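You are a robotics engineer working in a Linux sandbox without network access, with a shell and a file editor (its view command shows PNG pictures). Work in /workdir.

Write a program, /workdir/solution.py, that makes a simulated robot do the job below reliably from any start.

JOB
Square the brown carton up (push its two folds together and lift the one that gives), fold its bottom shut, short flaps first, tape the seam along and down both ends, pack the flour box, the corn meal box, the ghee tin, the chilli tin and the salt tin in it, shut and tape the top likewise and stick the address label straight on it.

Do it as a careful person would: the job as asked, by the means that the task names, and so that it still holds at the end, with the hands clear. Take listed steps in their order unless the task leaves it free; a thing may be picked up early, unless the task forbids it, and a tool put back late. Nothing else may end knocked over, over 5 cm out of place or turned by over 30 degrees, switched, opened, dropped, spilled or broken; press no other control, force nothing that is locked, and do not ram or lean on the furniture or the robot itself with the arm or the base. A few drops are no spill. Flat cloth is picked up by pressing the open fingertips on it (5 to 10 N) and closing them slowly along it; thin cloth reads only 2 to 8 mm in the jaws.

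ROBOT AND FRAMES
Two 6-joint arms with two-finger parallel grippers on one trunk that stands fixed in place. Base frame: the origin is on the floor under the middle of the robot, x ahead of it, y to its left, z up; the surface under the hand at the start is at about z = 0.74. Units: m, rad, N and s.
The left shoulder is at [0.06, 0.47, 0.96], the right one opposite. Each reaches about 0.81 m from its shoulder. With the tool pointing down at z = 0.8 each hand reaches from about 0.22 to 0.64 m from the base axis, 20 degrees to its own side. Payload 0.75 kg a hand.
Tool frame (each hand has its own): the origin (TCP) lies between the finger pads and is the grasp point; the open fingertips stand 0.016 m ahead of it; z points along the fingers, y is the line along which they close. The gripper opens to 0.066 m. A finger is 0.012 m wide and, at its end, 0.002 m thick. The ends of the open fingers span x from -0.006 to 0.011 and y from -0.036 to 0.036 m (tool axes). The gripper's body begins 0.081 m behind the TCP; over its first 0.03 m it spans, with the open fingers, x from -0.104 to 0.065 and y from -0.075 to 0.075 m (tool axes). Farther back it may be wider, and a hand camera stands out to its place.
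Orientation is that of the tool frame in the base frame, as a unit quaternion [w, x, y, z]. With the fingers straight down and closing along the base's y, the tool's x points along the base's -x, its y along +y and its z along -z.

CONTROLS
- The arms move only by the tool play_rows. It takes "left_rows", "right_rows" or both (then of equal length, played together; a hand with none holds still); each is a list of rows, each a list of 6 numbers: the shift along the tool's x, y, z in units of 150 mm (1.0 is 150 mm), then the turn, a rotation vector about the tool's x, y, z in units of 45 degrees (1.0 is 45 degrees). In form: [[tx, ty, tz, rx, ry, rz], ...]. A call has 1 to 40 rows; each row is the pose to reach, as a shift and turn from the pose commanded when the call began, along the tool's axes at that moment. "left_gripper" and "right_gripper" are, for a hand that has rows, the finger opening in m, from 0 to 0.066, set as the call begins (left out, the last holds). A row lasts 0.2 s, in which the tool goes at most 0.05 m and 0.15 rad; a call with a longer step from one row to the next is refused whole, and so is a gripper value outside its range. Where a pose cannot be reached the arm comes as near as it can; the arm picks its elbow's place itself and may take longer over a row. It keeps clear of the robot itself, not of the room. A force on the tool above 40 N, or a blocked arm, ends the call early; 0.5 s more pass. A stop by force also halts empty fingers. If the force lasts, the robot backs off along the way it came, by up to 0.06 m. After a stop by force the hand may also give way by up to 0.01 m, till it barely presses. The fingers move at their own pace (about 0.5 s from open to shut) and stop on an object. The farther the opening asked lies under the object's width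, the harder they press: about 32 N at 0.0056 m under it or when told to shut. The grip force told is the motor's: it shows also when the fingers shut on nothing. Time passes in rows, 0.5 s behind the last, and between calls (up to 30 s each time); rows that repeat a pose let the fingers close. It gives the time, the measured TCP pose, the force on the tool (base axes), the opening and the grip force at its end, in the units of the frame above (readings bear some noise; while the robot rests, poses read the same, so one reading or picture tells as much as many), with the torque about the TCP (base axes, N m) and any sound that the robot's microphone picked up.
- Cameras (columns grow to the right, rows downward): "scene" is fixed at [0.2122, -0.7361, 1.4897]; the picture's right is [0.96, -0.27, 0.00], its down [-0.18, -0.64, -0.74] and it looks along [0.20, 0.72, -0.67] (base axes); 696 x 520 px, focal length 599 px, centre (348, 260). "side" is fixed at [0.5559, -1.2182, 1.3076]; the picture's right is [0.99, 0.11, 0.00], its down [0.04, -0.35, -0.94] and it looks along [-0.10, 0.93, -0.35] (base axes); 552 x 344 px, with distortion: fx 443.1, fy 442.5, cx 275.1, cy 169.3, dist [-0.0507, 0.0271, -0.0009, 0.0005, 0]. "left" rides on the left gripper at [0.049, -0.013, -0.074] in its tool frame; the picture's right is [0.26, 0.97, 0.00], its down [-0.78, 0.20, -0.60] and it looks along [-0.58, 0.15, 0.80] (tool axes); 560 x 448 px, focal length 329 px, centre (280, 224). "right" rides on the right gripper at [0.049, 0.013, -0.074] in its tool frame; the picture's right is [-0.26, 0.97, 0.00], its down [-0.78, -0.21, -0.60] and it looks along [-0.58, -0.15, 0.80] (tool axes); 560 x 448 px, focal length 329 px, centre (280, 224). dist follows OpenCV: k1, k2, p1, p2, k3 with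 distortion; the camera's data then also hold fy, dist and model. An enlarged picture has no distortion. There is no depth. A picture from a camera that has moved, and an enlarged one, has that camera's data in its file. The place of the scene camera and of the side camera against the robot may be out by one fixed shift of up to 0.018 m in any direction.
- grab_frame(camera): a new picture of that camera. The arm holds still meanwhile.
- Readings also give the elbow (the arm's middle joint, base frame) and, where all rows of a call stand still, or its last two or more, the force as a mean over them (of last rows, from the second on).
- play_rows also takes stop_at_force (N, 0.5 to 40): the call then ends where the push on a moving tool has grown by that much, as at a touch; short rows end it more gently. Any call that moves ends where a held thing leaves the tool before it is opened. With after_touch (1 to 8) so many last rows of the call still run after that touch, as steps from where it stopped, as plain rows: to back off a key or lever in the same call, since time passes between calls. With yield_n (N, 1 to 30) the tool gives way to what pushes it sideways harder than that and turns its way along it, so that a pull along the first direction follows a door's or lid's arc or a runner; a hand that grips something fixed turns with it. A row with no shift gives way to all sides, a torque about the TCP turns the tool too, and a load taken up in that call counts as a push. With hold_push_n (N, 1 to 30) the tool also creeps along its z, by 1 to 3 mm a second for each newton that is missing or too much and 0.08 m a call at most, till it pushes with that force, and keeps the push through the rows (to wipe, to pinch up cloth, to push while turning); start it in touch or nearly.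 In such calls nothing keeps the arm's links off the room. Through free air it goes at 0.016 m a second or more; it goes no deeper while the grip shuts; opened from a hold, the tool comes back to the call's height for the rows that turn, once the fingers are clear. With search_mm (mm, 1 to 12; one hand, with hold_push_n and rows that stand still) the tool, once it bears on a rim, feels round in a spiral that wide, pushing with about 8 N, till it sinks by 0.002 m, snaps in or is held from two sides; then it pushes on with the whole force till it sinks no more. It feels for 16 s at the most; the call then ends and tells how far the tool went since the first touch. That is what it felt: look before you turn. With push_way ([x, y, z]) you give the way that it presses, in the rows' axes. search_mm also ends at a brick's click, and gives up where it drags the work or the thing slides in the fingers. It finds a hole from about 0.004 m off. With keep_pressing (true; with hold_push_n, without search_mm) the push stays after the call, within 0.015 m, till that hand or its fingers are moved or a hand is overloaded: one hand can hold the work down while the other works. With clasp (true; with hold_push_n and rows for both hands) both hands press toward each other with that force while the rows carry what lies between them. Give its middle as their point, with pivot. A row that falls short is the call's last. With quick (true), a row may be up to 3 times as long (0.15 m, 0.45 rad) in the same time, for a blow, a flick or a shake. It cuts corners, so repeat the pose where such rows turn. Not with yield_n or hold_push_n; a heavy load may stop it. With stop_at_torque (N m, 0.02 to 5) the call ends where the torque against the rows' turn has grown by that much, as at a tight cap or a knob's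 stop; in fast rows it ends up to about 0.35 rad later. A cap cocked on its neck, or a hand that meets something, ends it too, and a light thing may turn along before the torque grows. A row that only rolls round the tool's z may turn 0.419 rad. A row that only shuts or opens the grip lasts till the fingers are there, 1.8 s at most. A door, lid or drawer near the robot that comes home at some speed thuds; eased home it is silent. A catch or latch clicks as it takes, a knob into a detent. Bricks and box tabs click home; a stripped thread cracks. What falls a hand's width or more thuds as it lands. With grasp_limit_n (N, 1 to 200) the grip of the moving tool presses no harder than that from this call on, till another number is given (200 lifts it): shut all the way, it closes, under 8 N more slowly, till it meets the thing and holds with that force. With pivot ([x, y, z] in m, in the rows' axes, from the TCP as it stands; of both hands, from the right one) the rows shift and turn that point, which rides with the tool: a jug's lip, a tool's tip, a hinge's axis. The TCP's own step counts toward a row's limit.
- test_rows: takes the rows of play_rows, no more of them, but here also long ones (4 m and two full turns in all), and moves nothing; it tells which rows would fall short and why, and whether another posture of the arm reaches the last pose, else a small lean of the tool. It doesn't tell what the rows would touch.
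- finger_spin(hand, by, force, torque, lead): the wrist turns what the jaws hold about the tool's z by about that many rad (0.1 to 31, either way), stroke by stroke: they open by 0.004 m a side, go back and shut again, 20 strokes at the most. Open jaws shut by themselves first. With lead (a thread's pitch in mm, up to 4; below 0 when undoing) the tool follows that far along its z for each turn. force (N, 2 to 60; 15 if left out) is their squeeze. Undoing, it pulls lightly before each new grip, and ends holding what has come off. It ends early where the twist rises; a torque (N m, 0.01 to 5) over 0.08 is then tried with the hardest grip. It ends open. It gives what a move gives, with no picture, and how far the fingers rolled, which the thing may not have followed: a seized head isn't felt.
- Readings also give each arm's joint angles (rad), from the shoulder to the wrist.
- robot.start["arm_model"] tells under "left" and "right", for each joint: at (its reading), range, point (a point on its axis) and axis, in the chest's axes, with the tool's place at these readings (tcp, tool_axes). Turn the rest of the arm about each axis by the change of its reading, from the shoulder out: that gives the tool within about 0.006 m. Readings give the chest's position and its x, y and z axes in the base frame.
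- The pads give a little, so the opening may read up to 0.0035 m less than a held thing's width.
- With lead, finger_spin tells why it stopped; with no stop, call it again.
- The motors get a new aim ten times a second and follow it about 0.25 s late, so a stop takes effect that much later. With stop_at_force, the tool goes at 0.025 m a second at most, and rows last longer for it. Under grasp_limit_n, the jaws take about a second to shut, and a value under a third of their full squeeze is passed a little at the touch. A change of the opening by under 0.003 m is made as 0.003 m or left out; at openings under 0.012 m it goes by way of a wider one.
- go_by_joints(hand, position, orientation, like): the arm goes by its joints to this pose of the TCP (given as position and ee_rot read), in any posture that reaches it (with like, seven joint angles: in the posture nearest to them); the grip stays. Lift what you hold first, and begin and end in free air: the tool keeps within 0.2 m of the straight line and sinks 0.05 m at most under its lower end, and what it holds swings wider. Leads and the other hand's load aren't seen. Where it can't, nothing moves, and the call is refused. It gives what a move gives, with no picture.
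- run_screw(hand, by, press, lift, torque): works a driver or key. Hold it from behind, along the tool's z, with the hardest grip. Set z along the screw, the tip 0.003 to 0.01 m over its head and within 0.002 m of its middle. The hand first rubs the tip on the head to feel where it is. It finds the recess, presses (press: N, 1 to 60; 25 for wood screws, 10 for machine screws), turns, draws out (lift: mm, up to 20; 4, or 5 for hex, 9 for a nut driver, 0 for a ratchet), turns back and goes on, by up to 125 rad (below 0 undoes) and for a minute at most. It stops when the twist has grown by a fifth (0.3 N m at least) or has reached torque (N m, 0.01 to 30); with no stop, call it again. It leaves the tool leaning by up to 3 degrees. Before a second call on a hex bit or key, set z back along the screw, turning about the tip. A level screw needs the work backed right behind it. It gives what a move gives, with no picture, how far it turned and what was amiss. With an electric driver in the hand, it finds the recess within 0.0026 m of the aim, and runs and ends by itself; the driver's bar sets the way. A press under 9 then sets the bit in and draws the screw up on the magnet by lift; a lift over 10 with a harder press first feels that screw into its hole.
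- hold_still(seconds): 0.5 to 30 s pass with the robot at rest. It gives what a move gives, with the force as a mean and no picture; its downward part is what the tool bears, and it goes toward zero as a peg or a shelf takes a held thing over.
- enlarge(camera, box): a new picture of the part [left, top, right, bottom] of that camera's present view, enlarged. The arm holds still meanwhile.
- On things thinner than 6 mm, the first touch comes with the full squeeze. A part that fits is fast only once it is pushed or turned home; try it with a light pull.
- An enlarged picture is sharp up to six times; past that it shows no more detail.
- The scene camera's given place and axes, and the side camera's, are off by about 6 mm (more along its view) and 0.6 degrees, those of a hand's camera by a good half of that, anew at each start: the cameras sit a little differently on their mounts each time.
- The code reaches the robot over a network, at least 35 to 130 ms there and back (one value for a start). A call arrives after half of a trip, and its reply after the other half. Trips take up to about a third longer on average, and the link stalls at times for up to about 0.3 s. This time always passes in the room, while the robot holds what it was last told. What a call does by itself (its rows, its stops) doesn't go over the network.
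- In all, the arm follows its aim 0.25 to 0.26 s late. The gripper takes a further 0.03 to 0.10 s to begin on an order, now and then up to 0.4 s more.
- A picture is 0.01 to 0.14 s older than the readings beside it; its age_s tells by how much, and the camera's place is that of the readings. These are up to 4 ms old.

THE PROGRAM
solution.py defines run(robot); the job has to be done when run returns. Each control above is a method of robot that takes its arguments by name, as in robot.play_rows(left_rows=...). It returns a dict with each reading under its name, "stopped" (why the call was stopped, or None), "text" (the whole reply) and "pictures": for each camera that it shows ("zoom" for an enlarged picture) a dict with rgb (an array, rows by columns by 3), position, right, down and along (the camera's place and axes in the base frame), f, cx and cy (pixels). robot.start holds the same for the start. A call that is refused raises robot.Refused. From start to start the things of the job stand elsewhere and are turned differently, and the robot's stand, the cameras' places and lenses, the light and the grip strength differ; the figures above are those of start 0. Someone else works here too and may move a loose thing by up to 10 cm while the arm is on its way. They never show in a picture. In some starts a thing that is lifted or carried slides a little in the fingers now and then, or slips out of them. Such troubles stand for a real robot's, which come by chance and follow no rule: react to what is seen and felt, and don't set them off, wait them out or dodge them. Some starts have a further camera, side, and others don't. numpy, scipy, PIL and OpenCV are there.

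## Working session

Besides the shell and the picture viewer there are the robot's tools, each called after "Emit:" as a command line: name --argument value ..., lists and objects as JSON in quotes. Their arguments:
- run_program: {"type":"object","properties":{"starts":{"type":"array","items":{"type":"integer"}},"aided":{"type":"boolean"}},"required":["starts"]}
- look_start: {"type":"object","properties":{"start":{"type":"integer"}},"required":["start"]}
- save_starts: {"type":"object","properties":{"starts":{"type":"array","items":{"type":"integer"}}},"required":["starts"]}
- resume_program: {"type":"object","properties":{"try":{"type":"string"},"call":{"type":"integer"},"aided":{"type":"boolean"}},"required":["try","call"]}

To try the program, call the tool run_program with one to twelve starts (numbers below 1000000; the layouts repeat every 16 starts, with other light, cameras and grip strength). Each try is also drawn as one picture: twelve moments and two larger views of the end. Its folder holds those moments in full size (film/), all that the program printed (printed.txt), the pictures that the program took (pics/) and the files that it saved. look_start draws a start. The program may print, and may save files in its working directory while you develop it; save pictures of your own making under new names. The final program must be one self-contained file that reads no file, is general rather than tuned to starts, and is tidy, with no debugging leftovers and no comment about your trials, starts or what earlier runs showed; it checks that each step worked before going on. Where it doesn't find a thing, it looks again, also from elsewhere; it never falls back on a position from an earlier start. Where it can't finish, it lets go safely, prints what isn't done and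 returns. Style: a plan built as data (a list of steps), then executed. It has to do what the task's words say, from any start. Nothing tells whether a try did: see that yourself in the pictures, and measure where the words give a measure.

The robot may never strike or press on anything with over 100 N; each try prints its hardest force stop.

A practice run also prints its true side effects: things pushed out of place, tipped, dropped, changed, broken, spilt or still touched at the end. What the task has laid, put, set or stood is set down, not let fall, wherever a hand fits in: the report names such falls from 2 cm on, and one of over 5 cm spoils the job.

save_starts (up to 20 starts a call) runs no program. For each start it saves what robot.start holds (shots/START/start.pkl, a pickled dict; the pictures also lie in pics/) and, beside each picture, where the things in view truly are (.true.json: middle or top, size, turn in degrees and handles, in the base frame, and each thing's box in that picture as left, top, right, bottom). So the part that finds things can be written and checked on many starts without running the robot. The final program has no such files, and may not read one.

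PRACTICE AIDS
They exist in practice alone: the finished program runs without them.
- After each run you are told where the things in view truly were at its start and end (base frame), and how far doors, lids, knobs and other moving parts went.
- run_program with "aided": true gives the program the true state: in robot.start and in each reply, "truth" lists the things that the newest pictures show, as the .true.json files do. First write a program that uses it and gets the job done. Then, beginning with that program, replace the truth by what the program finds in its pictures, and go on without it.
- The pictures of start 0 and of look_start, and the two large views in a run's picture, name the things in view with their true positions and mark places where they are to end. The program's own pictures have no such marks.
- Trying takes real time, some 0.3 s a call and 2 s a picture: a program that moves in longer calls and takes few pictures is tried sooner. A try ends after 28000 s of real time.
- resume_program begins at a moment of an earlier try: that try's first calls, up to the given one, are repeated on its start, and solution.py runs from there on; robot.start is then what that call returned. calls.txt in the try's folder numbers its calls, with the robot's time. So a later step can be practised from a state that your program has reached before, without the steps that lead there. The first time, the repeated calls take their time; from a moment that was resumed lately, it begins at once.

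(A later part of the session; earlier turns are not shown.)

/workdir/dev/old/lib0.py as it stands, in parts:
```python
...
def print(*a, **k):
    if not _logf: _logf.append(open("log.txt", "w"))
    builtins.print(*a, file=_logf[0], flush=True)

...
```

Emit:
run_program --starts '[8,3,0,13]' --aided true

```text
start 8: the program ran to its end; ended at 1136 s after 547 calls; force stops 1, the hardest at 40 N; side effects: kit carton back top is still touched; kit gun is still touched; picture: runs/100_start8/film.png
truly, at the start (base frame, m): brown carton middle [0.438, 0.176, 0.742], turned -90.0 degrees; flour box middle [0.456, 0.448, 0.761], turned -35.0 degrees; brown carton inside top [0.394, 0.176, 0.818], turned -90.0 degrees; corn meal box middle [0.575, 0.519, 0.761], turned 24.0 degrees; ghee tin middle [0.298, 0.356, 0.761], turned -72.0 degrees; chilli tin middle [0.446, 0.635, 0.758], turned -171.0 degrees; salt tin middle [0.28, 0.47, 0.758], turned 159.0 degrees; address label middle [0.438, -0.37, 0.815], turned -64.0 degrees; brown carton back bottom flap middle [0.35, 0.026, 0.751], turned to 0.0 degrees (shut 90.0, open 0.0); brown carton right bottom flap middle [0.354, -0.004, 0.744], turned to -0.0 degrees (shut 90.0, open 0.0); brown carton front bottom flap middle [0.349, 0.176, 0.742], turned to 0.0 degrees (shut 90.0, open 0.0); brown carton back wall middle [0.439, 0.026, 0.751], turned to 178.0 degrees (shut 90.0, open 0.0); brown carton left bottom flap middle [0.353, 0.206, 0.748], turned to 0.0 degrees (shut 90.0, open 0.0); brown carton right wall middle [0.439, -0.004, 0.744], turned to 2.0 degrees (shut 90.0, open 0.0); brown carton left wall middle [0.438, 0.206, 0.748], turned to 2.0 degrees (shut 90.0, open 0.0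); brown carton back top flap middle [0.527, 0.026, 0.751], turned to 0.0 degrees (shut 90.0, open 0.0)
truly, at the end (base frame, m): brown carton middle [0.327, -0.032, 0.792], turned 145.0 degrees; flour box middle [0.332, 0.064, 0.768], turned -35.0 degrees; brown carton inside top [0.372, 0.03, 0.748], turned 145.0 degrees; corn meal box middle [0.332, 0.061, 0.81], turned 145.0 degrees; ghee tin middle [0.397, -0.039, 0.768], turned -123.0 degrees; chilli tin middle [0.443, 0.021, 0.765], turned -180.0 degrees; salt tin middle [0.387, 0.026, 0.764], turned 119.0 degrees; address label middle [0.438, -0.37, 0.815], turned -64.0 degrees; brown carton back top flap middle [0.392, 0.063, 0.843], turned to 90.3 degrees (shut 90.0, open 0.0); brown carton back wall middle [0.414, 0.094, 0.792], turned to 90.9 degrees (shut 90.0, open 0.0); red tape gun middle [0.199, 0.142, 0.944], turned -30.0 degrees; brown carton right top flap middle [0.315, 0.071, 0.839], turned to 90.0 degrees (shut 90.0, open 0.0); brown carton left top flap middle [0.427, -0.009, 0.839], turned to 90.0 degrees (shut 90.0, open 0.0); brown carton front top flap middle [0.349, -0.001, 0.843], turned to 90.3 degrees (shut 90.0, open 0.0); brown carton back bottom flap middle [0.392, 0.063, 0.742], turned to 90.0 degrees (shut 90.0, open 0.0); brown carton left wall middle [0.458, -0.031, 0.792], turned to 89.1 degrees (shut 90.0, open 0.0)
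truly, parts that move: brown carton back bottom flap turns from 90 (shut) to 0 (open) degrees: 0 at the start, -2 to 90.4 on the way, 90 at the end; brown carton right bottom flap turns from 90 (shut) to 0 (open) degrees: -0 at the start, -0 to 146.6 on the way, 89.7 at the end; brown carton front bottom flap turns from 90 (shut) to 0 (open) degrees: 0 at the start, 0 to 90.4 on the way, 90 at the end; brown carton back wall turns from 90 (shut) to 0 (open) degrees: 178 at the start, 45 to 178 on the way, 90.9 at the end; brown carton left bottom flap turns from 90 (shut) to 0 (open) degrees: 0 at the start, 0 to 149.7 on the way, 89.7 at the end; brown carton right wall turns from 90 (shut) to 0 (open) degrees: 2 at the start, 2 to 135 on the way, 89.1 at the end; brown carton left wall turns from 90 (shut) to 0 (open) degrees: 2 at the start, 2 to 96.9 on the way, 89.1 at the end; brown carton back top flap turns from 90 (shut) to 0 (open) degrees: 0 at the start, -106.4 to 90.3 on the way, 90.3 at the end
EXC ['carry_out', 'tape_top', 'tape', 'roll_on'] the tape gun was stopped on its way

start 3: the program ran to its end; ended at 731 s after 321 calls; force stops 0; side effects: none; picture: runs/100_start3/film.png
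truly, at the start (base frame, m): brown carton middle [0.369, 0.206, 0.742], turned -80.0 degrees; flour box middle [0.594, 0.34, 0.761], turned 102.0 degrees; brown carton inside top [0.325, 0.199, 0.818], turned -80.0 degrees; corn meal box middle [0.336, 0.544, 0.761], turned 82.0 degrees; ghee tin middle [0.608, 0.475, 0.761], turned -56.0 degrees; chilli tin middle [0.525, 0.426, 0.758], turned 84.0 degrees; salt tin middle [0.286, 0.375, 0.758], turned -155.0 degrees; address label middle [0.431, -0.408, 0.815], turned -61.0 degrees; brown carton back bottom flap middle [0.307, 0.044, 0.751], turned to 0.0 degrees (shut 90.0, open 0.0); brown carton right bottom flap middle [0.316, 0.015, 0.744], turned to -0.0 degrees (shut 90.0, open 0.0); brown carton back wall middle [0.394, 0.059, 0.751], turned to 178.0 degrees (shut 90.0, open 0.0); brown carton right wall middle [0.399, 0.029, 0.744], turned to 2.0 degrees (shut 90.0, open 0.0); brown carton back top flap middle [0.482, 0.073, 0.751], turned to 0.0 degrees (shut 90.0, open 0.0); brown carton right top flap middle [0.483, 0.043, 0.744], turned to -0.0 degrees (shut 90.0, open 0.0); red tape gun middle [0.424, -0.199, 0.769], turned 0.0 degrees; brown carton front bottom flap middle [0.282, 0.192, 0.742], turned to 0.0 degrees (shut 90.0, open 0.0)
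truly, at the end (base frame, m): brown carton middle [0.327, -0.112, 0.866], turned -18.0 degrees; flour box middle [0.594, 0.34, 0.761], turned 102.0 degrees; brown carton inside top [0.351, -0.039, 0.911], turned -18.0 degrees; corn meal box middle [0.336, 0.544, 0.761], turned 82.0 degrees; ghee tin middle [0.608, 0.475, 0.761], turned -56.0 degrees; chilli tin middle [0.525, 0.426, 0.758], turned 84.0 degrees; salt tin middle [0.286, 0.375, 0.758], turned -155.0 degrees; address label middle [0.431, -0.408, 0.815], turned -61.0 degrees; brown carton front bottom flap middle [0.335, -0.087, 0.945], turned to 42.4 degrees (shut 90.0, open 0.0); brown carton back bottom flap middle [0.364, 0.006, 0.94], turned to 53.2 degrees (shut 90.0, open 0.0); brown carton left bottom flap middle [0.285, -0.016, 0.915], turned to 87.7 degrees (shut 90.0, open 0.0); brown carton right bottom flap middle [0.415, -0.061, 0.913], turned to 89.8 degrees (shut 90.0, open 0.0); brown carton back wall middle [0.374, 0.035, 0.866], turned to 89.4 degrees (shut 90.0, open 0.0); brown carton left wall middle [0.249, -0.005, 0.866], turned to 90.6 degrees (shut 90.0, open 0.0); brown carton right wall middle [0.452, -0.072, 0.866], turned to 90.6 degrees (shut 90.0, open 0.0); brown carton front top flap middle [0.327, -0.111, 0.778], turned to 1.2 degrees (shut 90.0, open 0.0)
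truly, parts that move: brown carton back bottom flap turns from 90 (shut) to 0 (open) degrees: 0 at the start, -2 to 90.3 on the way, 53.2 at the end; brown carton right bottom flap turns from 90 (shut) to 0 (open) degrees: -0 at the start, -0 to 148.6 on the way, 89.8 at the end; brown carton back wall turns from 90 (shut) to 0 (open) degrees: 178 at the start, 45 to 178 on the way, 89.4 at the end; brown carton right wall turns from 90 (shut) to 0 (open) degrees: 2 at the start, 2 to 135 on the way, 90.6 at the end; brown carton back top flap turns from 90 (shut) to 0 (open) degrees: 0 at the start, -1.4 to 1.1 on the way, -1.4 at the end; brown carton right top flap turns from 90 (shut) to 0 (open) degrees: -0 at the start, -0 to -0 on the way, -0 at the end; brown carton front bottom flap turns from 90 (shut) to 0 (open) degrees: 0 at the start, 0 to 90.3 on the way, 42.4 at the end; brown carton left wall turns from 90 (shut) to 0 (open) degrees: 2 at the start, 2 to 97.1 on the way, 90.6 at the end
EXC ['carry_out'] it did not come out right

start 0: the program ran to its end; ended at 829 s after 370 calls; force stops 0; side effects: none; picture: runs/100_start0/film.png
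truly, at the start (base frame, m): brown carton middle [0.462, 0.106, 0.742], turned -84.0 degrees; flour box middle [0.452, 0.278, 0.761], turned -101.0 degrees; brown carton inside top [0.418, 0.102, 0.818], turned -84.0 degrees; corn meal box middle [0.575, 0.474, 0.761], turned -98.0 degrees; ghee tin middle [0.455, 0.432, 0.761], turned 67.0 degrees; chilli tin middle [0.633, 0.324, 0.758], turned 168.0 degrees; salt tin middle [0.328, 0.259, 0.758], turned -134.0 degrees; address label middle [0.528, -0.42, 0.815], turned -88.0 degrees; brown carton back bottom flap middle [0.39, -0.052, 0.751], turned to 0.0 degrees (shut 90.0, open 0.0); brown carton front bottom flap middle [0.374, 0.097, 0.742], turned to 0.0 degrees (shut 90.0, open 0.0); brown carton left bottom flap middle [0.375, 0.127, 0.748], turned to 0.0 degrees (shut 90.0, open 0.0); brown carton right bottom flap middle [0.397, -0.082, 0.744], turned to -0.0 degrees (shut 90.0, open 0.0); brown carton back wall middle [0.478, -0.043, 0.751], turned to 178.0 degrees (shut 90.0, open 0.0); brown carton left wall middle [0.459, 0.136, 0.748], turned to 2.0 degrees (shut 90.0, open 0.0); brown carton back top flap middle [0.567, -0.033, 0.751], turned to 0.0 degrees (shut 90.0, open 0.0); brown carton front top flap middle [0.551, 0.116, 0.742], turned to 0.0 degrees (shut 90.0, open 0.0)
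truly, at the end (base frame, m): brown carton middle [0.308, -0.109, 0.866], turned -13.0 degrees; flour box middle [0.343, 0.49, 0.761], turned -101.0 degrees; brown carton inside top [0.325, -0.035, 0.911], turned -13.0 degrees; corn meal box middle [0.575, 0.474, 0.761], turned -98.0 degrees; ghee tin middle [0.455, 0.432, 0.761], turned 67.0 degrees; chilli tin middle [0.633, 0.324, 0.758], turned 168.0 degrees; salt tin middle [0.376, 0.372, 0.758], turned -134.0 degrees; address label middle [0.528, -0.42, 0.815], turned -88.0 degrees; brown carton front bottom flap middle [0.314, -0.084, 0.945], turned to 42.4 degrees (shut 90.0, open 0.0); brown carton back bottom flap middle [0.335, 0.011, 0.94], turned to 53.3 degrees (shut 90.0, open 0.0); brown carton left bottom flap middle [0.258, -0.019, 0.915], turned to 88.0 degrees (shut 90.0, open 0.0); brown carton back wall middle [0.343, 0.04, 0.866], turned to 89.9 degrees (shut 90.0, open 0.0); brown carton right bottom flap middle [0.392, -0.05, 0.913], turned to 90.0 degrees (shut 90.0, open 0.0); brown carton left wall middle [0.221, -0.01, 0.866], turned to 90.1 degrees (shut 90.0, open 0.0); brown carton right wall middle [0.429, -0.059, 0.866], turned to 90.1 degrees (shut 90.0, open 0.0); brown carton front top flap middle [0.308, -0.109, 0.778], turned to 1.0 degrees (shut 90.0, open 0.0)
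truly, parts that move: brown carton back bottom flap turns from 90 (shut) to 0 (open) degrees: 0 at the start, -2.1 to 90.3 on the way, 53.3 at the end; brown carton front bottom flap turns from 90 (shut) to 0 (open) degrees: 0 at the start, 0 to 90.3 on the way, 42.4 at the end; brown carton left bottom flap turns from 90 (shut) to 0 (open) degrees: 0 at the start, 0 to 145.6 on the way, 88 at the end; brown carton right bottom flap turns from 90 (shut) to 0 (open) degrees: -0 at the start, -0 to 148.9 on the way, 90 at the end; brown carton back wall turns from 90 (shut) to 0 (open) degrees: 178 at the start, 45 to 178 on the way, 89.9 at the end; brown carton left wall turns from 90 (shut) to 0 (open) degrees: 2 at the start, 2 to 100.3 on the way, 90.1 at the end; brown carton back top flap turns from 90 (shut) to 0 (open) degrees: 0 at the start, -9.3 to 8.9 on the way, -1.3 at the end; brown carton front top flap turns from 90 (shut) to 0 (open) degrees: 0 at the start, 0 to 1.7 on the way, 1 at the end
EXC ['carry_out'] it did not come out right

start 13: the program ran to its end; ended at 816 s after 384 calls; force stops 0; side effects: none; picture: runs/100_start13/film.png
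truly, at the start (base frame, m): brown carton middle [0.486, 0.102, 0.742], turned -93.0 degrees; flour box middle [0.455, 0.362, 0.761], turned -10.0 degrees; brown carton inside top [0.441, 0.105, 0.818], turned -93.0 degrees; corn meal box middle [0.603, 0.507, 0.761], turned -128.0 degrees; ghee tin middle [0.462, 0.255, 0.761], turned 110.0 degrees; chilli tin middle [0.333, 0.277, 0.758], turned 100.0 degrees; salt tin middle [0.327, 0.361, 0.758], turned 57.0 degrees; address label middle [0.602, -0.427, 0.815], turned -113.0 degrees; brown carton back bottom flap middle [0.388, -0.042, 0.751], turned to 0.0 degrees (shut 90.0, open 0.0); brown carton right bottom flap middle [0.39, -0.073, 0.744], turned to -0.0 degrees (shut 90.0, open 0.0); brown carton front bottom flap middle [0.397, 0.107, 0.742], turned to 0.0 degrees (shut 90.0, open 0.0); brown carton left bottom flap middle [0.403, 0.137, 0.748], turned to 0.0 degrees (shut 90.0, open 0.0); brown carton back wall middle [0.477, -0.048, 0.751], turned to 178.0 degrees (shut 90.0, open 0.0); brown carton right wall middle [0.475, -0.078, 0.744], turned to 2.0 degrees (shut 90.0, open 0.0); brown carton left wall middle [0.487, 0.132, 0.748], turned to 2.0 degrees (shut 90.0, open 0.0); brown carton back top flap middle [0.565, -0.053, 0.751], turned to 0.0 degrees (shut 90.0, open 0.0)
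truly, at the end (base frame, m): brown carton middle [0.343, -0.092, 0.866], turned -24.0 degrees; flour box middle [0.455, 0.362, 0.761], turned -10.0 degrees; brown carton inside top [0.374, -0.022, 0.911], turned -24.0 degrees; corn meal box middle [0.603, 0.507, 0.761], turned -128.0 degrees; ghee tin middle [0.558, 0.303, 0.761], turned 111.0 degrees; chilli tin middle [0.339, 0.456, 0.758], turned 100.0 degrees; salt tin middle [0.327, 0.361, 0.758], turned 57.0 degrees; address label middle [0.602, -0.427, 0.815], turned -113.0 degrees; brown carton front bottom flap middle [0.359, -0.057, 0.917], turned to 90.3 degrees (shut 90.0, open 0.0); brown carton left bottom flap middle [0.311, 0.006, 0.913], turned to 90.2 degrees (shut 90.0, open 0.0); brown carton back bottom flap middle [0.389, 0.014, 0.917], turned to 90.3 degrees (shut 90.0, open 0.0); brown carton left wall middle [0.276, 0.021, 0.866], turned to 90.2 degrees (shut 90.0, open 0.0); brown carton back wall middle [0.404, 0.049, 0.866], turned to 89.8 degrees (shut 90.0, open 0.0); brown carton right bottom flap middle [0.437, -0.049, 0.913], turned to 90.3 degrees (shut 90.0, open 0.0); brown carton right wall middle [0.472, -0.064, 0.866], turned to 90.2 degrees (shut 90.0, open 0.0); brown carton front top flap middle [0.344, -0.092, 0.778], turned to 0.7 degrees (shut 90.0, open 0.0)
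truly, parts that move: brown carton back bottom flap turns from 90 (shut) to 0 (open) degrees: 0 at the start, -2 to 90.4 on the way, 90.3 at the end; brown carton right bottom flap turns from 90 (shut) to 0 (open) degrees: -0 at the start, -0 to 150.1 on the way, 90.3 at the end; brown carton front bottom flap turns from 90 (shut) to 0 (open) degrees: 0 at the start, 0 to 90.3 on the way, 90.3 at the end; brown carton left bottom flap turns from 90 (shut) to 0 (open) degrees: 0 at the start, 0 to 149.2 on the way, 90.2 at the end; brown carton back wall turns from 90 (shut) to 0 (open) degrees: 178 at the start, 45 to 178 on the way, 89.8 at the end; brown carton right wall turns from 90 (shut) to 0 (open) degrees: 2 at the start, 2 to 135 on the way, 90.2 at the end; brown carton left wall turns from 90 (shut) to 0 (open) degrees: 2 at the start, 2 to 98.4 on the way, 90.2 at the end; brown carton back top flap turns from 90 (shut) to 0 (open) degrees: 0 at the start, 0 to 2.9 on the way, 1.5 at the end
EXC ['carry_out'] it did not come out right
```

```bash
cd /workdir/dev; ls -la --time-style=full-iso /workdir/runs/100_start*/log.txt /workdir/runs/100_start*/solution.py | cut -c24-; for k in 3 0 13; do ./lg 100_start$k | sed -n '/== 7/,$p' | grep -v "spot \|^  File\|^    [a-z~^]*(\|~~~" | cut -c1-150 | head -48; done
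```

```text
t  14463 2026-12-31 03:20:26.934664004 +0000 /workdir/runs/100_start0/log.txt
t 103105 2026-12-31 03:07:13.348846341 +0000 /workdir/runs/100_start0/solution.py
t  14401 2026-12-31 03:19:44.934662233 +0000 /workdir/runs/100_start13/log.txt
t 103105 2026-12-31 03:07:12.812540807 +0000 /workdir/runs/100_start13/solution.py
t  13398 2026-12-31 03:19:00.314660351 +0000 /workdir/runs/100_start3/log.txt
t 103105 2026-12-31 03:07:13.122355659 +0000 /workdir/runs/100_start3/solution.py
t  16176 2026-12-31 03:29:24.054686659 +0000 /workdir/runs/100_start8/log.txt
t 103105 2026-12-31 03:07:12.956910591 +0000 /workdir/runs/100_start8/solution.py
== 7 tape the bottom (call 164, 376 s, view 34)
      watch [361,1] 154.8 0.94 144
      track tape gun [1,0] -0.1 0.9 129 view 35
    at gun R[-1,-2,-1] g=54.7
      force [-6.3, -4.7, 5.9]
    shut R[-2,-3,-1] g=21.8
   gun in hand: handle off [0,1,-1] roller off [-1,0,-2] turn [-0.3  0.5 -0.3] gap 22
   gun in hand: handle off [-4,1,-1] roller off [-12,3,54] turn [  1.7 -18.    1. ] gap 22
      watch [361,2] 154.6 0.95 142
    pressed L[-1,-2,1] g=34.3 Bb=90 C[328,-68,866] y-25 t90 Fb=90 L=87 Lb=90 Rb=90
   box off by [-1,1] -0.3
     Bb=90 C[328,-68,866] y-25 t90 Fb=90 L=87 Lb=90 Rb=90
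   gun in hand: handle off [-6,2,-4] roller off [-14,5,53] turn [ -0.9 -17.9   0.7] gap 22
      (-0.1216, -0.055, -4) [-117,0,-53] 22 true [-121,56,-38] axis [-0.09  0.95  0.31] phi -4 box [-2,0] 0.3
      (-0.1216, -0.055, -4) [-91,-7,-50] 23 true [-123,52,-41] axis [-0.15  0.94  0.31] phi 2 box [-2,0] 0.3
      (-0.1216, -0.04, -4) [-90,-8,-31] 23 true [-122,52,-22] axis [-0.16  0.94  0.31] phi 2 box [-2,0] 0.3
      (-0.1216, -0.01, -4) [-54,-15,8] 22 true [-63,19,12] axis [0.11 0.96 0.24] phi -9 box [-2,0] 0.3
      (-0.122, -0.002, 2) [-71,-13,8] 22 true [-73,29,15] axis [-0.03  0.97  0.22] phi -3 box [-2,0] 0.3
      (-0.118, 0.022, 15) [-110,-4,27] 22 true [-108,39,34] axis [0.07 0.97 0.23] phi 14 box [-2,0] 0.3
      (-0.095, 0.016, 16) [-82,0,11] 22 true [-80,42,19] axis [0.09 0.97 0.24] phi 14 box [-2,0] 0.3
      (-0.045, 0.016, 12) [-46,7,7] 22 true [-45,51,17] axis [0.04 0.96 0.28] phi 12 box [-2,0] 0.3
    beside L[-1,-1,-3] g=49.6 Bb=90 C[329,-65,866] y-25 t90 Fb=83 L=91 Lb=90 Rb=90
   box off by [2,-4] -0.3
     Bb=90 C[329,-65,866] y-25 t90 Fb=83 L=91 Lb=90 Rb=90
      (0.1, 0.016, 32) [106,7,9] 22 true [110,73,25] axis [0.19 0.92 0.34] phi 31 box [3,-3] 0.3
      (0.128, 0.01, 52) [135,-2,3] 22 true [134,60,12] axis [0.14 0.96 0.22] phi 51 box [3,-3] 0.3
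      (0.128, -0.004, 58) [118,-10,2] 22 true [112,54,9] axis [0.08 0.98 0.19] phi 61 box [3,-3] 0.3
      (0.122, 0, 58) [101,-13,11] 22 true [108,54,11] axis [0.14 0.97 0.17] phi 58 box [1,0] 0.3
      (0.122, -0.045, 58) [94,-23,-7] 22 true [105,56,12] axis [0.32 0.92 0.23] phi 68 box [-2,15] 2.3
      (0.14, -0.04, 58) [140,-1,-30] 22 true [152,78,-11] axis [0.3  0.91 0.28] phi 61 box [-2,15] 2.3
    away R[-1,0,-8] g=21.8 Bb=75 C[330,-85,866] y-23 t90 Fb=42 L=92 Lb=89 Rb=90
   gun in hand: handle off [-5,1,-4] roller off [-35,3,96] turn [ -0.2 -33.3   0.7] gap 22
    gun down R[1,-1,-1] g=21.8
   gun in hand: handle off [4,1,-1] roller off [5,3,-2] turn [-0.1  0.3  0.5] gap 22
   measure [356,-13] [156.7  85.4  93.8  90.   90.   -2.7] 0.69 204 views 37
   measure [355,-13] [156.7  83.5  42.2  90.   89.9  -2.6] 0.81 229 views 37
   box off by [-2,0] -0.3
     Bb=53 C[330,-85,866] y-23 t90 Fb=42 L=92 Lb=89 Rb=90
   taped? False [np.float64(0.0), np.float64(0.0)] 0.0 [84. 42. 90. 90.]
   CHECK FAILED tape the bottom
      watch [355,-20] 159.1 0.65 96
      track tape gun [1,0] 0.0 0.88 130 view 40
    at gun R[-2,-1,-1] g=54.7
      force [-6.3, -5.1, 7.5]
    shut R[-3,-2,-1] g=21.8
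   gun in hand: handle off [-2,1,-2] roller off [-2,2,-2] turn [-0.   0.2  0.2] gap 22
   gun in hand: handle off [-6,1,-3] roller off [-19,3,65] turn [  0.7 -22.1   0.6] gap 22
      watch [355,-20] 159.3 0.64 91
== 7 tape the bottom (call 211, 475 s, view 42)
      watch [371,-6] 153.4 0.91 134
      track tape gun [2,2] -0.2 0.93 136 view 44
    at gun R[-3,-1,0] g=54.7
      force [-5.7, -3.7, 4.6]
    shut R[-6,-1,-1] g=21.9
   gun in hand: handle off [-10,4,-1] roller off [-10,3,-2] turn [-0.1  0.5 -0.4] gap 22
   gun in hand: handle off [-16,6,-7] roller off [-36,6,75] turn [ -0.1 -27.    0.1] gap 22
      watch [370,-4] 153.0 0.88 129
    pressed L[-2,-4,3] g=34.2 Bb=90 C[330,-73,866] y-27 t90 Fb=90 L=87 Lb=90 Rb=90
   box off by [4,2] -0.1
     Bb=90 C[330,-73,866] y-27 t90 Fb=90 L=87 Lb=90 Rb=90
   gun in hand: handle off [-14,-8,-9] roller off [-32,-6,71] turn [  0.9 -26.4   1. ] gap 22
      (-0.1216, -0.055, -4) [-122,1,-51] 22 true [-121,67,-22] axis [0.   0.9  0.44] phi -4 box [3,4] 0.1
      (-0.1216, -0.055, -4) [-93,-4,-49] 24 true [-120,74,-20] axis [-0.18  0.86  0.47] phi 4 box [3,4] 0.1
      (-0.1216, -0.04, -4) [-93,-9,-25] 24 true [-122,69,2] axis [-0.19  0.87  0.45] phi 5 box [3,5] 0.1
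      (-0.1216, -0.01, -4) [-51,-16,9] 22 true [-51,40,28] axis [-0.03  0.93  0.37] phi -10 box [3,5] 0.1
      (-0.122, -0.002, 2) [-70,-12,9] 22 true [-68,47,30] axis [-0.02  0.93  0.37] phi -3 box [3,5] 0.1
      (-0.118, 0.022, 15) [-109,-4,30] 22 true [-98,58,53] axis [0.07 0.92 0.38] phi 14 box [3,5] 0.1
      (-0.095, 0.016, 16) [-83,1,12] 22 true [-74,61,36] axis [0.11 0.91 0.39] phi 15 box [3,5] 0.1
      (-0.045, 0.016, 12) [-51,9,5] 22 true [-41,70,31] axis [0.07 0.9  0.42] phi 12 box [3,5] 0.1
    beside L[-1,-3,-1] g=49.6 Bb=90 Bt=3 C[313,-61,866] y-23 t90 Fb=53 L=87 Lb=90 Rb=90
   box off by [23,-13] -4.1
     Bb=90 Bt=3 C[313,-61,866] y-23 t90 Fb=53 L=87 Lb=90 Rb=90
      (0.1, 0.016, 32) [104,7,9] 22 true [102,70,28] axis [0.25 0.9  0.36] phi 29 box [27,-5] 4.1
      (0.128, 0.01, 52) [135,-2,4] 22 true [129,66,17] axis [0.25 0.94 0.24] phi 51 box [28,-9] 4.1
      (0.128, -0.004, 58) [127,-9,0] 22 true [117,63,10] axis [0.19 0.96 0.21] phi 60 box [28,-9] 4.1
      (0.122, 0, 58) [101,-10,6] 22 true [110,62,13] axis [0.29 0.93 0.21] phi 58 box [20,-7] 6.1
      (0.122, -0.045, 58) [93,-18,-12] 22 true [110,66,11] axis [0.43 0.86 0.27] phi 67 box [18,13] 6.1
      (0.14, -0.04, 58) [139,-1,-29] 22 true [156,79,-7] axis [0.42 0.86 0.29] phi 61 box [18,14] 6.1
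    away R[-1,-1,-10] g=21.9 Bb=79 Bt=-7 C[324,-83,866] y-21 t90 Fb=42 L=92 Lb=89 Rb=90
   gun in hand: handle off [-19,-7,-7] roller off [-55,-5,103] turn [  0.7 -37.5   0.9] gap 22
    gun down R[0,2,-1] g=21.9
   gun in hand: handle off [-6,4,-1] roller off [-6,6,-2] turn [-0.1  0.3  0.5] gap 22
   measure [354,-13] [158.5  89.2  89.2  90.   90.   -0.9] 0.62 198 views 46
   box off by [4,0] -0.5
     Bb=53 C[323,-85,866] y-21 t90 Fb=42 Ft=2 L=90 Lb=88 Rb=90
   taped? False [np.float64(0.0), np.float64(0.0)] 0.0 [89. 89. 90. 90.]
   CHECK FAILED tape the bottom
      watch [354,-17] 159.4 0.67 77
      track tape gun [2,1] 0.3 0.92 135 view 49
    at gun R[-4,0,-1] g=54.7
      force [-5.1, -3.6, 4.7]
    shut R[-5,0,-1] g=21.9
   gun in hand: handle off [-9,5,-1] roller off [-10,2,-2] turn [-0.1  0.4 -0.7] gap 22
   gun in hand: handle off [-16,6,-7] roller off [-35,5,74] turn [ -0.  -26.6  -0.2] gap 22
      watch [353,-17] 159.3 0.64 76
    pressed L[1,-2,3] g=35.0 Bb=90 C[323,-83,866] y-21 t90 Fb=90 L=90 Lb=90 Rb=90
== 7 tape the bottom (call 226, 467 s, view 52)
      watch [365,-6] 155.3 0.91 150
      track tape gun [-1,1] -0.0 0.92 141 view 53
    at gun R[-1,-1,-2] g=54.6
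      force [-6.9, -4.6, 8.3]
    shut R[-3,-2,-2] g=21.8
   gun in hand: handle off [-4,-2,-2] roller off [-5,-4,-4] turn [-0.1  0.7 -0.6] gap 22
   gun in hand: handle off [0,0,-3] roller off [0,1,-4] turn [1.5 0.1 0.4] gap 22
      watch [365,-6] 155.2 0.88 143
    pressed L[-2,-2,1] g=34.6 Bb=90 C[328,-78,866] y-25 t90 Fb=90 L=87 Lb=90 Rb=90
   box off by [2,4] 0.2
     Bb=90 C[328,-78,866] y-25 t90 Fb=90 L=87 Lb=90 Rb=90
   gun in hand: handle off [4,-2,2] roller off [5,-1,1] turn [ 1.  -0.1  0.4] gap 22
      (-0.1216, -0.055, -4) [-121,2,-52] 22 true [-124,6,-57] axis [-0.09  1.    0.02] phi -4 box [0,4] -0.2
      (-0.1216, -0.055, -4) [-99,-4,-50] 23 true [-123,2,-60] axis [-0.08  1.    0.03] phi 1 box [0,4] -0.2
      heard rip 511.3
      (-0.1216, -0.04, -4) [-96,-7,-33] 23 true [-123,7,-43] axis [-0.11  0.99  0.07] phi 1 box [0,4] -0.2
      (-0.1216, -0.01, -4) [-95,-8,2] 23 true [-125,12,-7] axis [-0.16  0.98  0.09] phi 2 box [0,4] -0.2
      (-0.122, -0.002, 2) [-94,-8,7] 23 true [-122,13,1] axis [-0.17  0.98  0.1 ] phi 7 box [0,4] -0.2
      (-0.118, 0.022, 15) [-110,-4,28] 22 true [-131,19,28] axis [-0.1   0.98  0.14] phi 20 box [0,4] -0.2
      (-0.095, 0.016, 16) [-89,3,12] 22 true [-107,24,11] axis [-0.09  0.98  0.16] phi 20 box [0,4] -0.2
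      (-0.045, 0.016, 12) [-51,7,15] 22 true [-72,25,14] axis [-0.07  0.99  0.14] phi 19 box [0,4] -0.2
    beside L[1,0,-3] g=49.9 Bb=90 C[327,-79,866] y-25 t90 Fb=90 L=87 Lb=90 Rb=90
   box off by [2,4] 0.2
     Bb=90 C[327,-79,866] y-25 t90 Fb=90 L=87 Lb=90 Rb=90
      heard snap 535.1
      (0.1, 0.016, 32) [106,6,10] 22 true [88,26,15] axis [-0.03  0.99  0.16] phi 37 box [0,5] -0.2
      (0.128, 0.01, 52) [133,-2,4] 22 true [134,16,-5] axis [-0.04  1.    0.05] phi 49 box [0,5] -0.2
      (0.128, -0.004, 58) [120,-7,-2] 22 true [123,15,-17] axis [-0.08  1.    0.04] phi 55 box [0,5] -0.2
      (0.122, 0, 58) [103,-10,3] 22 true [121,22,-18] axis [ 0.07  1.   -0.03] phi 53 box [-6,6] -0.2
      (0.122, -0.045, 58) [103,-12,-37] 23 true [121,23,-59] axis [ 0.08  1.   -0.03] phi 53 box [-6,6] -0.2
      (0.14, -0.04, 58) [138,0,-35] 23 true [156,35,-58] axis [ 0.05  1.   -0.04] phi 52 box [-6,6] -0.2
    away R[-2,0,-8] g=22.1 Bb=90 C[339,-85,866] y-25 t90 Fb=53 L=92 Lb=90 Rb=90
   gun in hand: handle off [-1,-8,5] roller off [-7,-26,35] turn [ 10.8 -12.   -4.6] gap 22
    gun down R[0,2,0] g=20.5
   gun in hand: handle off [3,-3,4] roller off [2,-7,17] turn [-5.1 -3.  -1.4] gap 20
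   measure [374,-15] [156.1  83.1  91.5  90.   90.    1.3] 0.77 270 views 55
   box off by [3,4] 0.1
     Bb=53 C[338,-88,866] y-24 t90 Fb=53 Ft=2 L=89 Lb=90 Rb=90
   taped? True [np.float64(0.0), np.float64(0.0)] 0.0 [83. 91. 90. 90.]
   CHECK FAILED tape the bottom
      watch [373,-15] 155.8 0.82 140
      track tape gun [0,1] 0.0 0.93 139 view 58
    at gun R[-2,-1,-2] g=54.3
      force [-6.4, -4.3, 8.7]
    shut R[-3,-2,-2] g=21.8
   gun in hand: handle off [-5,-2,-2] roller off [-5,-4,-4] turn [-0.1  0.6 -0.6] gap 22
   gun in hand: handle off [1,0,-2] roller off [1,1,-1] turn [-1.  -0.2  0.5] gap 22
```

```bash
cd /workdir/dev; ./lg 100_start8 | sed -n '/== 7/,$p' | grep -v "^  File\|^    [a-z~^]*(\|~~~" | cut -c1-165 | grep -v "track\|spot\|watch\|shut L\|at .* L\[" 
```

```text
== 7 tape the bottom (call 164, 365 s, view 34)
    at gun R[-2,-2,-2] g=54.6
      force [-9.2, -7.3, 8.4]
    shut R[-3,-3,-2] g=22.0
   gun in hand: handle off [-4,-4,-2] roller off [-4,-4,-2] turn [-0.   0.2  0. ] gap 22
   gun in hand: handle off [2,-4,-2] roller off [2,-3,-6] turn [1.6 0.9 0.2] gap 22
    pressed L[2,0,-1] g=35.7 Bb=90 C[324,-63,866] y-26 t90 Fb=90 L=89 Lb=90 Rb=90
   box off by [0,4] 0.3
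     Bb=90 C[324,-63,866] y-26 t90 Fb=90 L=89 Lb=90 Rb=90
   gun in hand: handle off [2,3,2] roller off [3,4,1] turn [0.2 0.5 0.3] gap 22
      (-0.1216, -0.055, -4) [-118,-1,-52] 22 true [-122,-9,-54] axis [ 0.04  1.   -0.02] phi -4 box [-2,4] -0.3
      (-0.1216, -0.055, -4) [-95,-3,-49] 24 true [-123,-1,-58] axis [-0.08  1.    0.02] phi 1 box [-2,4] -0.3
      heard rip 408.2
      (-0.1216, -0.04, -4) [-93,-9,-29] 24 true [-123,3,-37] axis [-0.17  0.98  0.03] phi 1 box [-2,4] -0.3
      heard rip 409.6
      (-0.1216, -0.01, -4) [-93,-8,0] 24 true [-125,1,-8] axis [-0.14  0.99  0.04] phi 2 box [-2,4] -0.3
      (-0.122, -0.002, 2) [-88,-10,12] 23 true [-117,3,7] axis [-0.15  0.99  0.05] phi 6 box [-2,4] -0.3
      (-0.118, 0.022, 15) [-112,-5,28] 22 true [-118,-3,24] axis [-0.02  1.    0.  ] phi 15 box [-2,4] -0.3
      (-0.095, 0.016, 16) [-88,0,16] 22 true [-94,1,12] axis [-0.02  1.    0.02] phi 16 box [-2,4] -0.3
      heard rip 416.4
      (-0.045, 0.016, 12) [-50,5,16] 22 true [-57,7,13] axis [-0.01  1.    0.03] phi 13 box [-2,4] -0.3
    beside L[-1,-2,-4] g=50.2 Bb=90 C[325,-63,866] y-26 t90 Fb=90 L=89 Lb=91 Rb=91
   box off by [-1,3] 0.3
     Bb=90 C[325,-63,866] y-26 t90 Fb=90 L=89 Lb=91 Rb=91
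      heard rip, rip, rip, rip, rip 432.6
      (0.1, 0.016, 32) [100,6,14] 22 true [95,6,12] axis [-0.    1.    0.04] phi 32 box [-2,3] -0.3
      (0.128, 0.01, 52) [134,-2,2] 22 true [130,2,-1] axis [-0.09  1.    0.02] phi 50 box [-2,3] -0.3
      (0.128, -0.004, 58) [123,-9,-2] 22 true [122,-4,-10] axis [-0.17  0.99  0.  ] phi 55 box [-2,3] -0.3
      heard rip 438.6
      (0.122, 0, 58) [107,-12,5] 24 true [118,5,-15] axis [ 0.01  1.   -0.09] phi 51 box [-2,3] -0.3
      heard rip 440.6
      (0.122, -0.045, 58) [105,-13,-36] 24 true [120,4,-60] axis [ 0.01  1.   -0.09] phi 50 box [-2,3] -0.3
      (0.14, -0.04, 58) [139,0,-36] 23 true [146,19,-53] axis [-0.03  1.   -0.07] phi 52 box [-2,3] -0.3
      heard snap 446.1
    away R[-2,0,-6] g=22.9 Bb=90 C[325,-63,866] y-26 t90 Fb=90 L=89 Lb=91 Rb=91
   gun in hand: handle off [4,-2,2] roller off [-1,-20,17] turn [10.2 -7.3 -5.2] gap 23
    gun down R[-1,-2,-1] g=22.0
   gun in hand: handle off [3,-4,-1] roller off [3,-3,-2] turn [-0.   0.2  0.1] gap 22
   measure [358,10] [154.5  85.8  85.8  89.9  89.9   0.7] 0.89 298 views 37
   box off by [-1,4] 0.5
     Bb=90 C[325,-63,866] y-26 t90 Fb=90 L=89 Lb=91 Rb=91
   taped? True [np.float64(1.0), np.float64(1.0)] 1.0 [86. 86. 90. 90.]
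== 8 turn the box over (call 215, 476 s, view 39)
    clasp L[0,-2,3] g=41.8 R[0,1,-1] g=42.2 Bb=90 C[327,-64,866] y-27 t90 Fb=90 L=89 Lb=91 Rb=91
    over L[1,-2,1] g=42.2 R[-2,3,2] g=41.8 Bb=90 C[350,-77,861] y-127 t92 Fb=90 L=89 Lb=90 Rb=91
    down L[-2,0,-7] g=42.5 R[-2,3,-1] g=42.2 Bb=90 C[352,-75,848] y64 t89 Fb=90 L=89 Lb=90 Rb=90
   measure [383,-5] [152.9] 0.76 251 views 39
   on end off by [2,0,0] -1.6
     Bb=90 C[347,-77,848] y63 t89 Fb=90 L=89 Lb=90
    pinch R[0,-1,-1] g=2.5 Bb=90 C[347,-77,849] y62 t89 Fb=90 L=89 Lb=90 Lt=2
    over R[-1,2,2] g=2.5 Bb=90 C[331,-28,801] y139 t90 Fb=90 L=89 Lb=90 Lt=-3
    down R[-1,1,-1] g=2.5 Bb=90 C[328,-24,792] y139 t90 Fb=90 L=89 Lb=90
   measure [378,38] [138.8   2.2   0.1   0.1   0.6  -0.6] 0.95 357 views 41
   box off by [0,3] -0.2
     C[328,-24,792] y139 t90 L=89 Rb=90
== 9 open its top wide (call 249, 565 s, view 43)
    -102 1.2 [6,7,0] 2.3 [2,-2,2] Bb=90 Bt=-106 C[327,-25,792] y139 t90 Fb=90 Ft=-106 L=89
    off Bt=-54 C[328,-25,792] y139 t90 Fb=90 Ft=-54 L=89
   measure [377,37] [138.9 -53.5 -52.5  -0.3   0.7  -0.7] 0.94 350 views 43
   box off by [0,3] -0.1
     Bt=-54 C[328,-25,792] y139 t90 Ft=-54 L=89 Rb=90
    -102 2.5 [-1,-1,0] 0.7 [0,-4,0] C[328,-23,792] y139 t90 L=89 Lb=90 Lt=-105 Rb=90 Rt=-103
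    off Bt=-54 C[328,-23,792] y138 t90 Ft=-54 L=89 Lb=90 Lt=-53 Rt=-52
   measure [378,38] [138.9 -53.5 -52.9 -52.2 -50.9  -0.6] 0.93 333 views 45
   box off by [0,3] 0.9
     Bt=-54 C[328,-23,792] y138 t90 Ft=-54 L=89 Lt=-53 Rb=90 Rt=-52
== 10 pack the goods (call 289, 650 s, view 47)
    down ghee tin L[-5,3,-12] g=53.0 Bb=90 C[329,-27,792] y138 t90 Fb=90 Ft=-54 L=89 Lb=90 Lt=-53 Rb=90
      shows ghee tin 0.76 2796 view 52
      STOPPED stopped in row 8 (left hand): the held thing left the tool; the commanded pose is now the measured one 708.4
    down chilli tin L[-6,-3,-3] g=45.0 Bb=90 Bt=-54 C[333,-23,792] y139 t90 Fb=90 L=89 Lb=90 Lt=-53 Rb=90
      shows chilli tin 0.74 1137 view 59
    down salt tin L[-5,-3,-2] g=45.0 Bb=90 Bt=-54 C[337,-18,792] y139 t90 Fb=90 L=89 Lb=90 Rb=90
      shows salt tin 0.74 1076 view 64
    down flour box L[-2,-3,-3] g=53.0 Bb=90 Bt=-54 C[336,-17,792] y139 t90 Fb=90 Lb=90 Rb=90 Rt=-52
      shows flour box 0.68 9070 view 70
    down corn meal box L[-3,1,-6] g=53.3 Bb=90 Bt=-54 C[331,-13,792] y138 t90 Fb=90 Ft=-53 Rb=90 Rt=-52
      shows corn meal box 0.82 13141 view 81
   measure [382,49] [138.5 -53.1 -53.3 -52.3 -51.   -0.5] 0.9 336 views 82
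   box off by [0,3] 0.5
     Bt=-54 C[331,-13,792] y138 t90 Ft=-53 L=89 Lt=-53 Rb=90 Rt=-52
== 11 fold the top's short flaps (call 424, 882 s, view 84)
    97 4.8 [-1,-1,-1] 4.0 [3,-1,1] Bt=-54 C[334,-15,792] y138 t90 L=89 Lb=90 Lt=98 Rb=90 Rt=95
    125 4.0 [-1,3,2] Bb=90 C[334,-15,792] y138 t90 L=89 Lb=90 Lt=127 Rb=90 Rt=95
    off Bt=-54 C[334,-15,792] y138 t90 Ft=-53 L=89 Lt=78 Rb=90 Rt=53
   measure [384,47] [138.7 -52.9 -52.6  58.8  57.9  -0.7] 0.91 376 views 84
   box off by [0,3] 0.7
     Bt=-54 C[334,-15,792] y138 t90 Ft=-53 L=89 Lt=78 Rb=90 Rt=53
== 12 fold the top's long flaps (call 451, 945 s, view 86)
    presser L[0,-1,-2] g=0.0 Bb=90 Bt=-54 C[336,-17,792] y138 t90 Ft=-53 L=89 Lb=90 Lt=103 Rt=95
    42 4.5 [-2,2,2] Bb=90 Bt=-54 C[336,-17,792] y138 t90 Ft=44 L=89 Lb=90 Lt=103 Rt=95
    90 6.4 [-3,1,-2] Bt=-54 C[336,-17,792] y138 t90 Fb=90 Ft=90 L=89 Lb=90 Lt=90 Rt=90
    90 4.6 [1,5,-3] Bt=90 C[336,-17,792] y138 t90 Fb=90 Ft=90 L=89 Lt=90 Rt=90
    90 6.4 [1,5,-3] Bt=90 C[336,-17,792] y138 t90 Fb=90 Ft=90 L=89 Lt=90 Rt=90
    off Bb=90 Bt=45 C[336,-17,792] y138 t90 Ft=47 L=89 Lt=87 Rt=87
   measure [386,44] [138.   44.6  45.9  90.   90.   -0.8] 0.97 360 views 86
   box off by [-1,3] -0.0
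     Bt=45 C[336,-17,792] y138 t90 Ft=47 L=89 Lt=87 Rb=90 Rt=87
== 13 tape the top (call 501, 1030 s, view 88)
    clasp L[2,3,-3] g=66.0 R[4,2,3] g=65.4 Bb=90 Bt=45 C[333,-20,792] y138 t90 Fb=90 Ft=47 Lt=87 Rb=90 Rt=87
    over L[-2,0,-2] g=66.0 R[2,-3,0] g=65.4 Bb=90 Bt=45 C[330,-27,792] y143 t90 Fb=90 Ft=47 Lb=90 Lt=87 Rt=87
    down L[-1,-1,-2] g=66.0 R[0,-2,0] g=65.4 Bb=90 Bt=45 C[329,-31,792] y145 t90 Fb=90 Ft=47 Lb=90 Lt=87 Rt=87
   measure [370,34] [144.7  44.3  45.9  89.9  89.9  -0.6] 0.94 356 views 88
   box off by [-1,3] -0.3
     Bt=45 C[327,-32,792] y145 t90 Ft=47 L=89 Lt=87 Rb=90 Rt=87
    at gun R[-1,-1,-2] g=54.2
      force [-8.9, -5.4, 6.5]
    shut R[-3,-2,-2] g=22.0
   gun in hand: handle off [-4,-4,-2] roller off [-4,-4,-3] turn [-0.1  0.4  0.1] gap 22
   gun in hand: handle off [2,-4,-2] roller off [2,-3,-5] turn [0.1 1.1 0.3] gap 22
    pressed L[-1,-3,0] g=34.7 Bt=90 C[327,-32,792] y145 t90 Ft=90 Lt=90 Rb=90 Rt=90
   box off by [-1,3] -0.3
     Bt=90 C[327,-32,792] y145 t90 Ft=90 Lt=90 Rb=90 Rt=90
   gun in hand: handle off [2,4,2] roller off [3,7,1] turn [-1.1  0.4  0.7] gap 22
      (-0.1216, -0.055, -4) [-118,1,-58] 22 true [-122,7,-61] axis [-0.1   0.99 -0.  ] phi -4 box [-2,2] 0.3
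      heard rip 1106.7
      (-0.1216, -0.055, -4) [-96,-1,-56] 23 true [-123,3,-65] axis [-0.03  1.    0.02] phi 1 box [-2,2] 0.3
      heard rip, snap, rip 1107.9
      (-0.1216, -0.04, -4) [-94,-2,-41] 24 true [-123,9,-49] axis [-0.13  0.99  0.03] phi 1 box [-2,2] 0.3
      heard rip 1109.3
      (-0.1216, -0.01, -4) [-93,-2,-11] 24 true [-122,6,-20] axis [-0.08  1.    0.03] phi 1 box [-2,2] 0.3
      (-0.122, -0.002, 2) [-95,-4,-1] 23 true [-122,11,-7] axis [-0.14  0.99  0.05] phi 6 box [-2,2] 0.3
      heard rip 1112.8
      (-0.118, 0.022, 15) [-109,-2,22] 22 true [-117,1,19] axis [-0.02  1.    0.  ] phi 15 box [-2,2] 0.3
      (-0.095, 0.016, 16) [-89,0,16] 22 true [-96,2,12] axis [0.01 1.   0.  ] phi 17 box [-2,2] 0.3
      heard rip 1116.0
      (-0.045, 0.016, 12) [-51,5,16] 22 true [-59,7,12] axis [-0.01  1.    0.02] phi 14 box [-2,2] 0.3
    beside L[0,-3,-4] g=50.5 Bb=90 Bt=90 C[327,-32,792] y145 t90 Ft=90 Lt=90 Rt=90
   box off by [-1,3] -0.3
     Bb=90 Bt=90 C[327,-32,792] y145 t90 Ft=90 Lt=90 Rt=90
      heard rip, rip, rip, rip, rip 1131.8
      (0.1, 0.016, 32) [99,4,12] 22 true [86,4,13] axis [-0.01  1.    0.04] phi 35 box [-2,2] 0.3
      (0.128, 0.01, 52) [134,1,-4] 22 true [128,1,-4] axis [-0.1   0.99  0.02] phi 50 box [-2,2] 0.3
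      STOPPED stopped in row 3 (right hand): the force on the tool passed its limit at 40 N (the readings are from after the 1136.3
Traceback (most recent call last):
<run_path>.Trouble: the tape gun was stopped on its way
```

```bash
cd /workdir/dev; python3 - <<'EOF'
import cv2
im=cv2.imread('/workdir/runs/100_start8/film.png'); cv2.imwrite('/tmp/m.png', im[600:])
EOF
ls /workdir/runs/100_start8/film
```

```text
00_0s.png
01_46s.png
02_78s.png
03_120s.png
04_188s.png
05_282s.png
06_360s.png
07_499s.png
08_699s.png
09_910s.png
10_1012s.png
11_1136s.png
```

View /tmp/m.png

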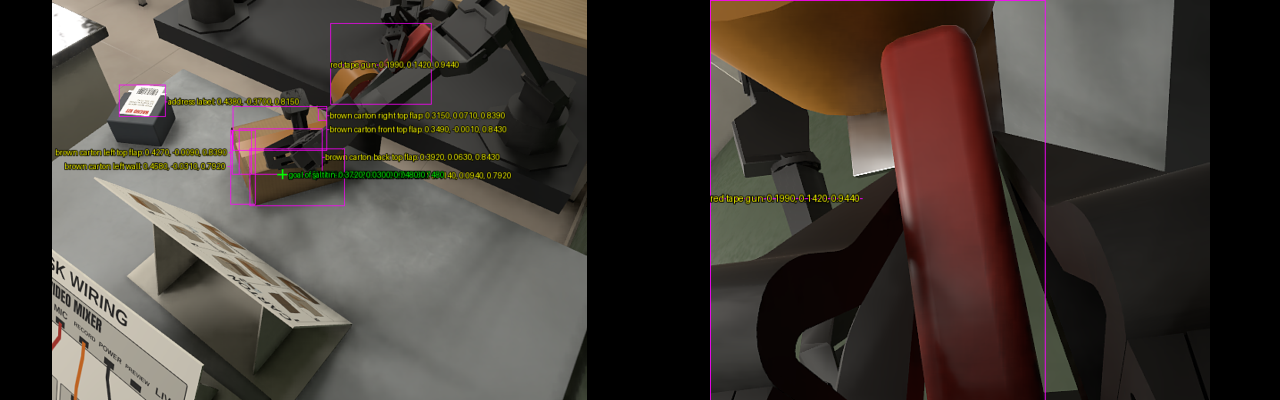

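View /workdir/runs/100_start8/film/11_1136s.png

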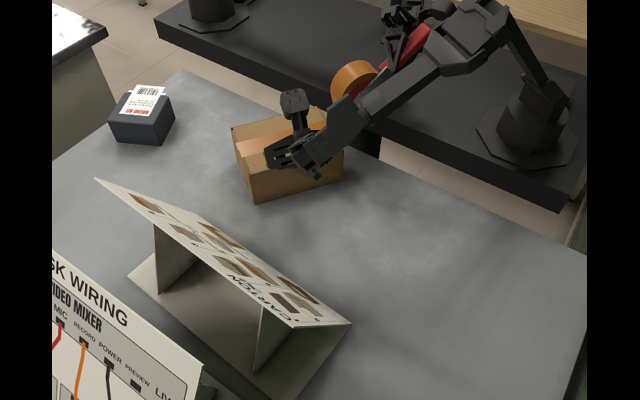

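```bash
cd /workdir; python3 - <<'EOF'
import cv2, numpy as np
ims=[cv2.imread(f'shots/{k}/pics/000_scene.png') for k in (3,8,5,13)]
H=max(i.shape[0] for i in ims); W=max(i.shape[1] for i in ims)
M=np.zeros((2*H,2*W,3),np.uint8)
for k,i in enumerate(ims): M[k//2*H:k//2*H+i.shape[0],k%2*W:k%2*W+i.shape[1]]=i
cv2.imwrite('/tmp/m.png',M); print(H,W)
EOF
cat shots/3/pics/000_scene.json
```

```text
520 696
{"position": [-0.4304, -1.147, 1.8956], "right": [0.8309, -0.5565, 0.0], "down": [-0.3141, -0.469, -0.8254], "along": [0.4593, 0.6858, -0.5645], "f": 714.3, "cx": 348.0, "cy": 260.0, "age_s": 0.04}
```

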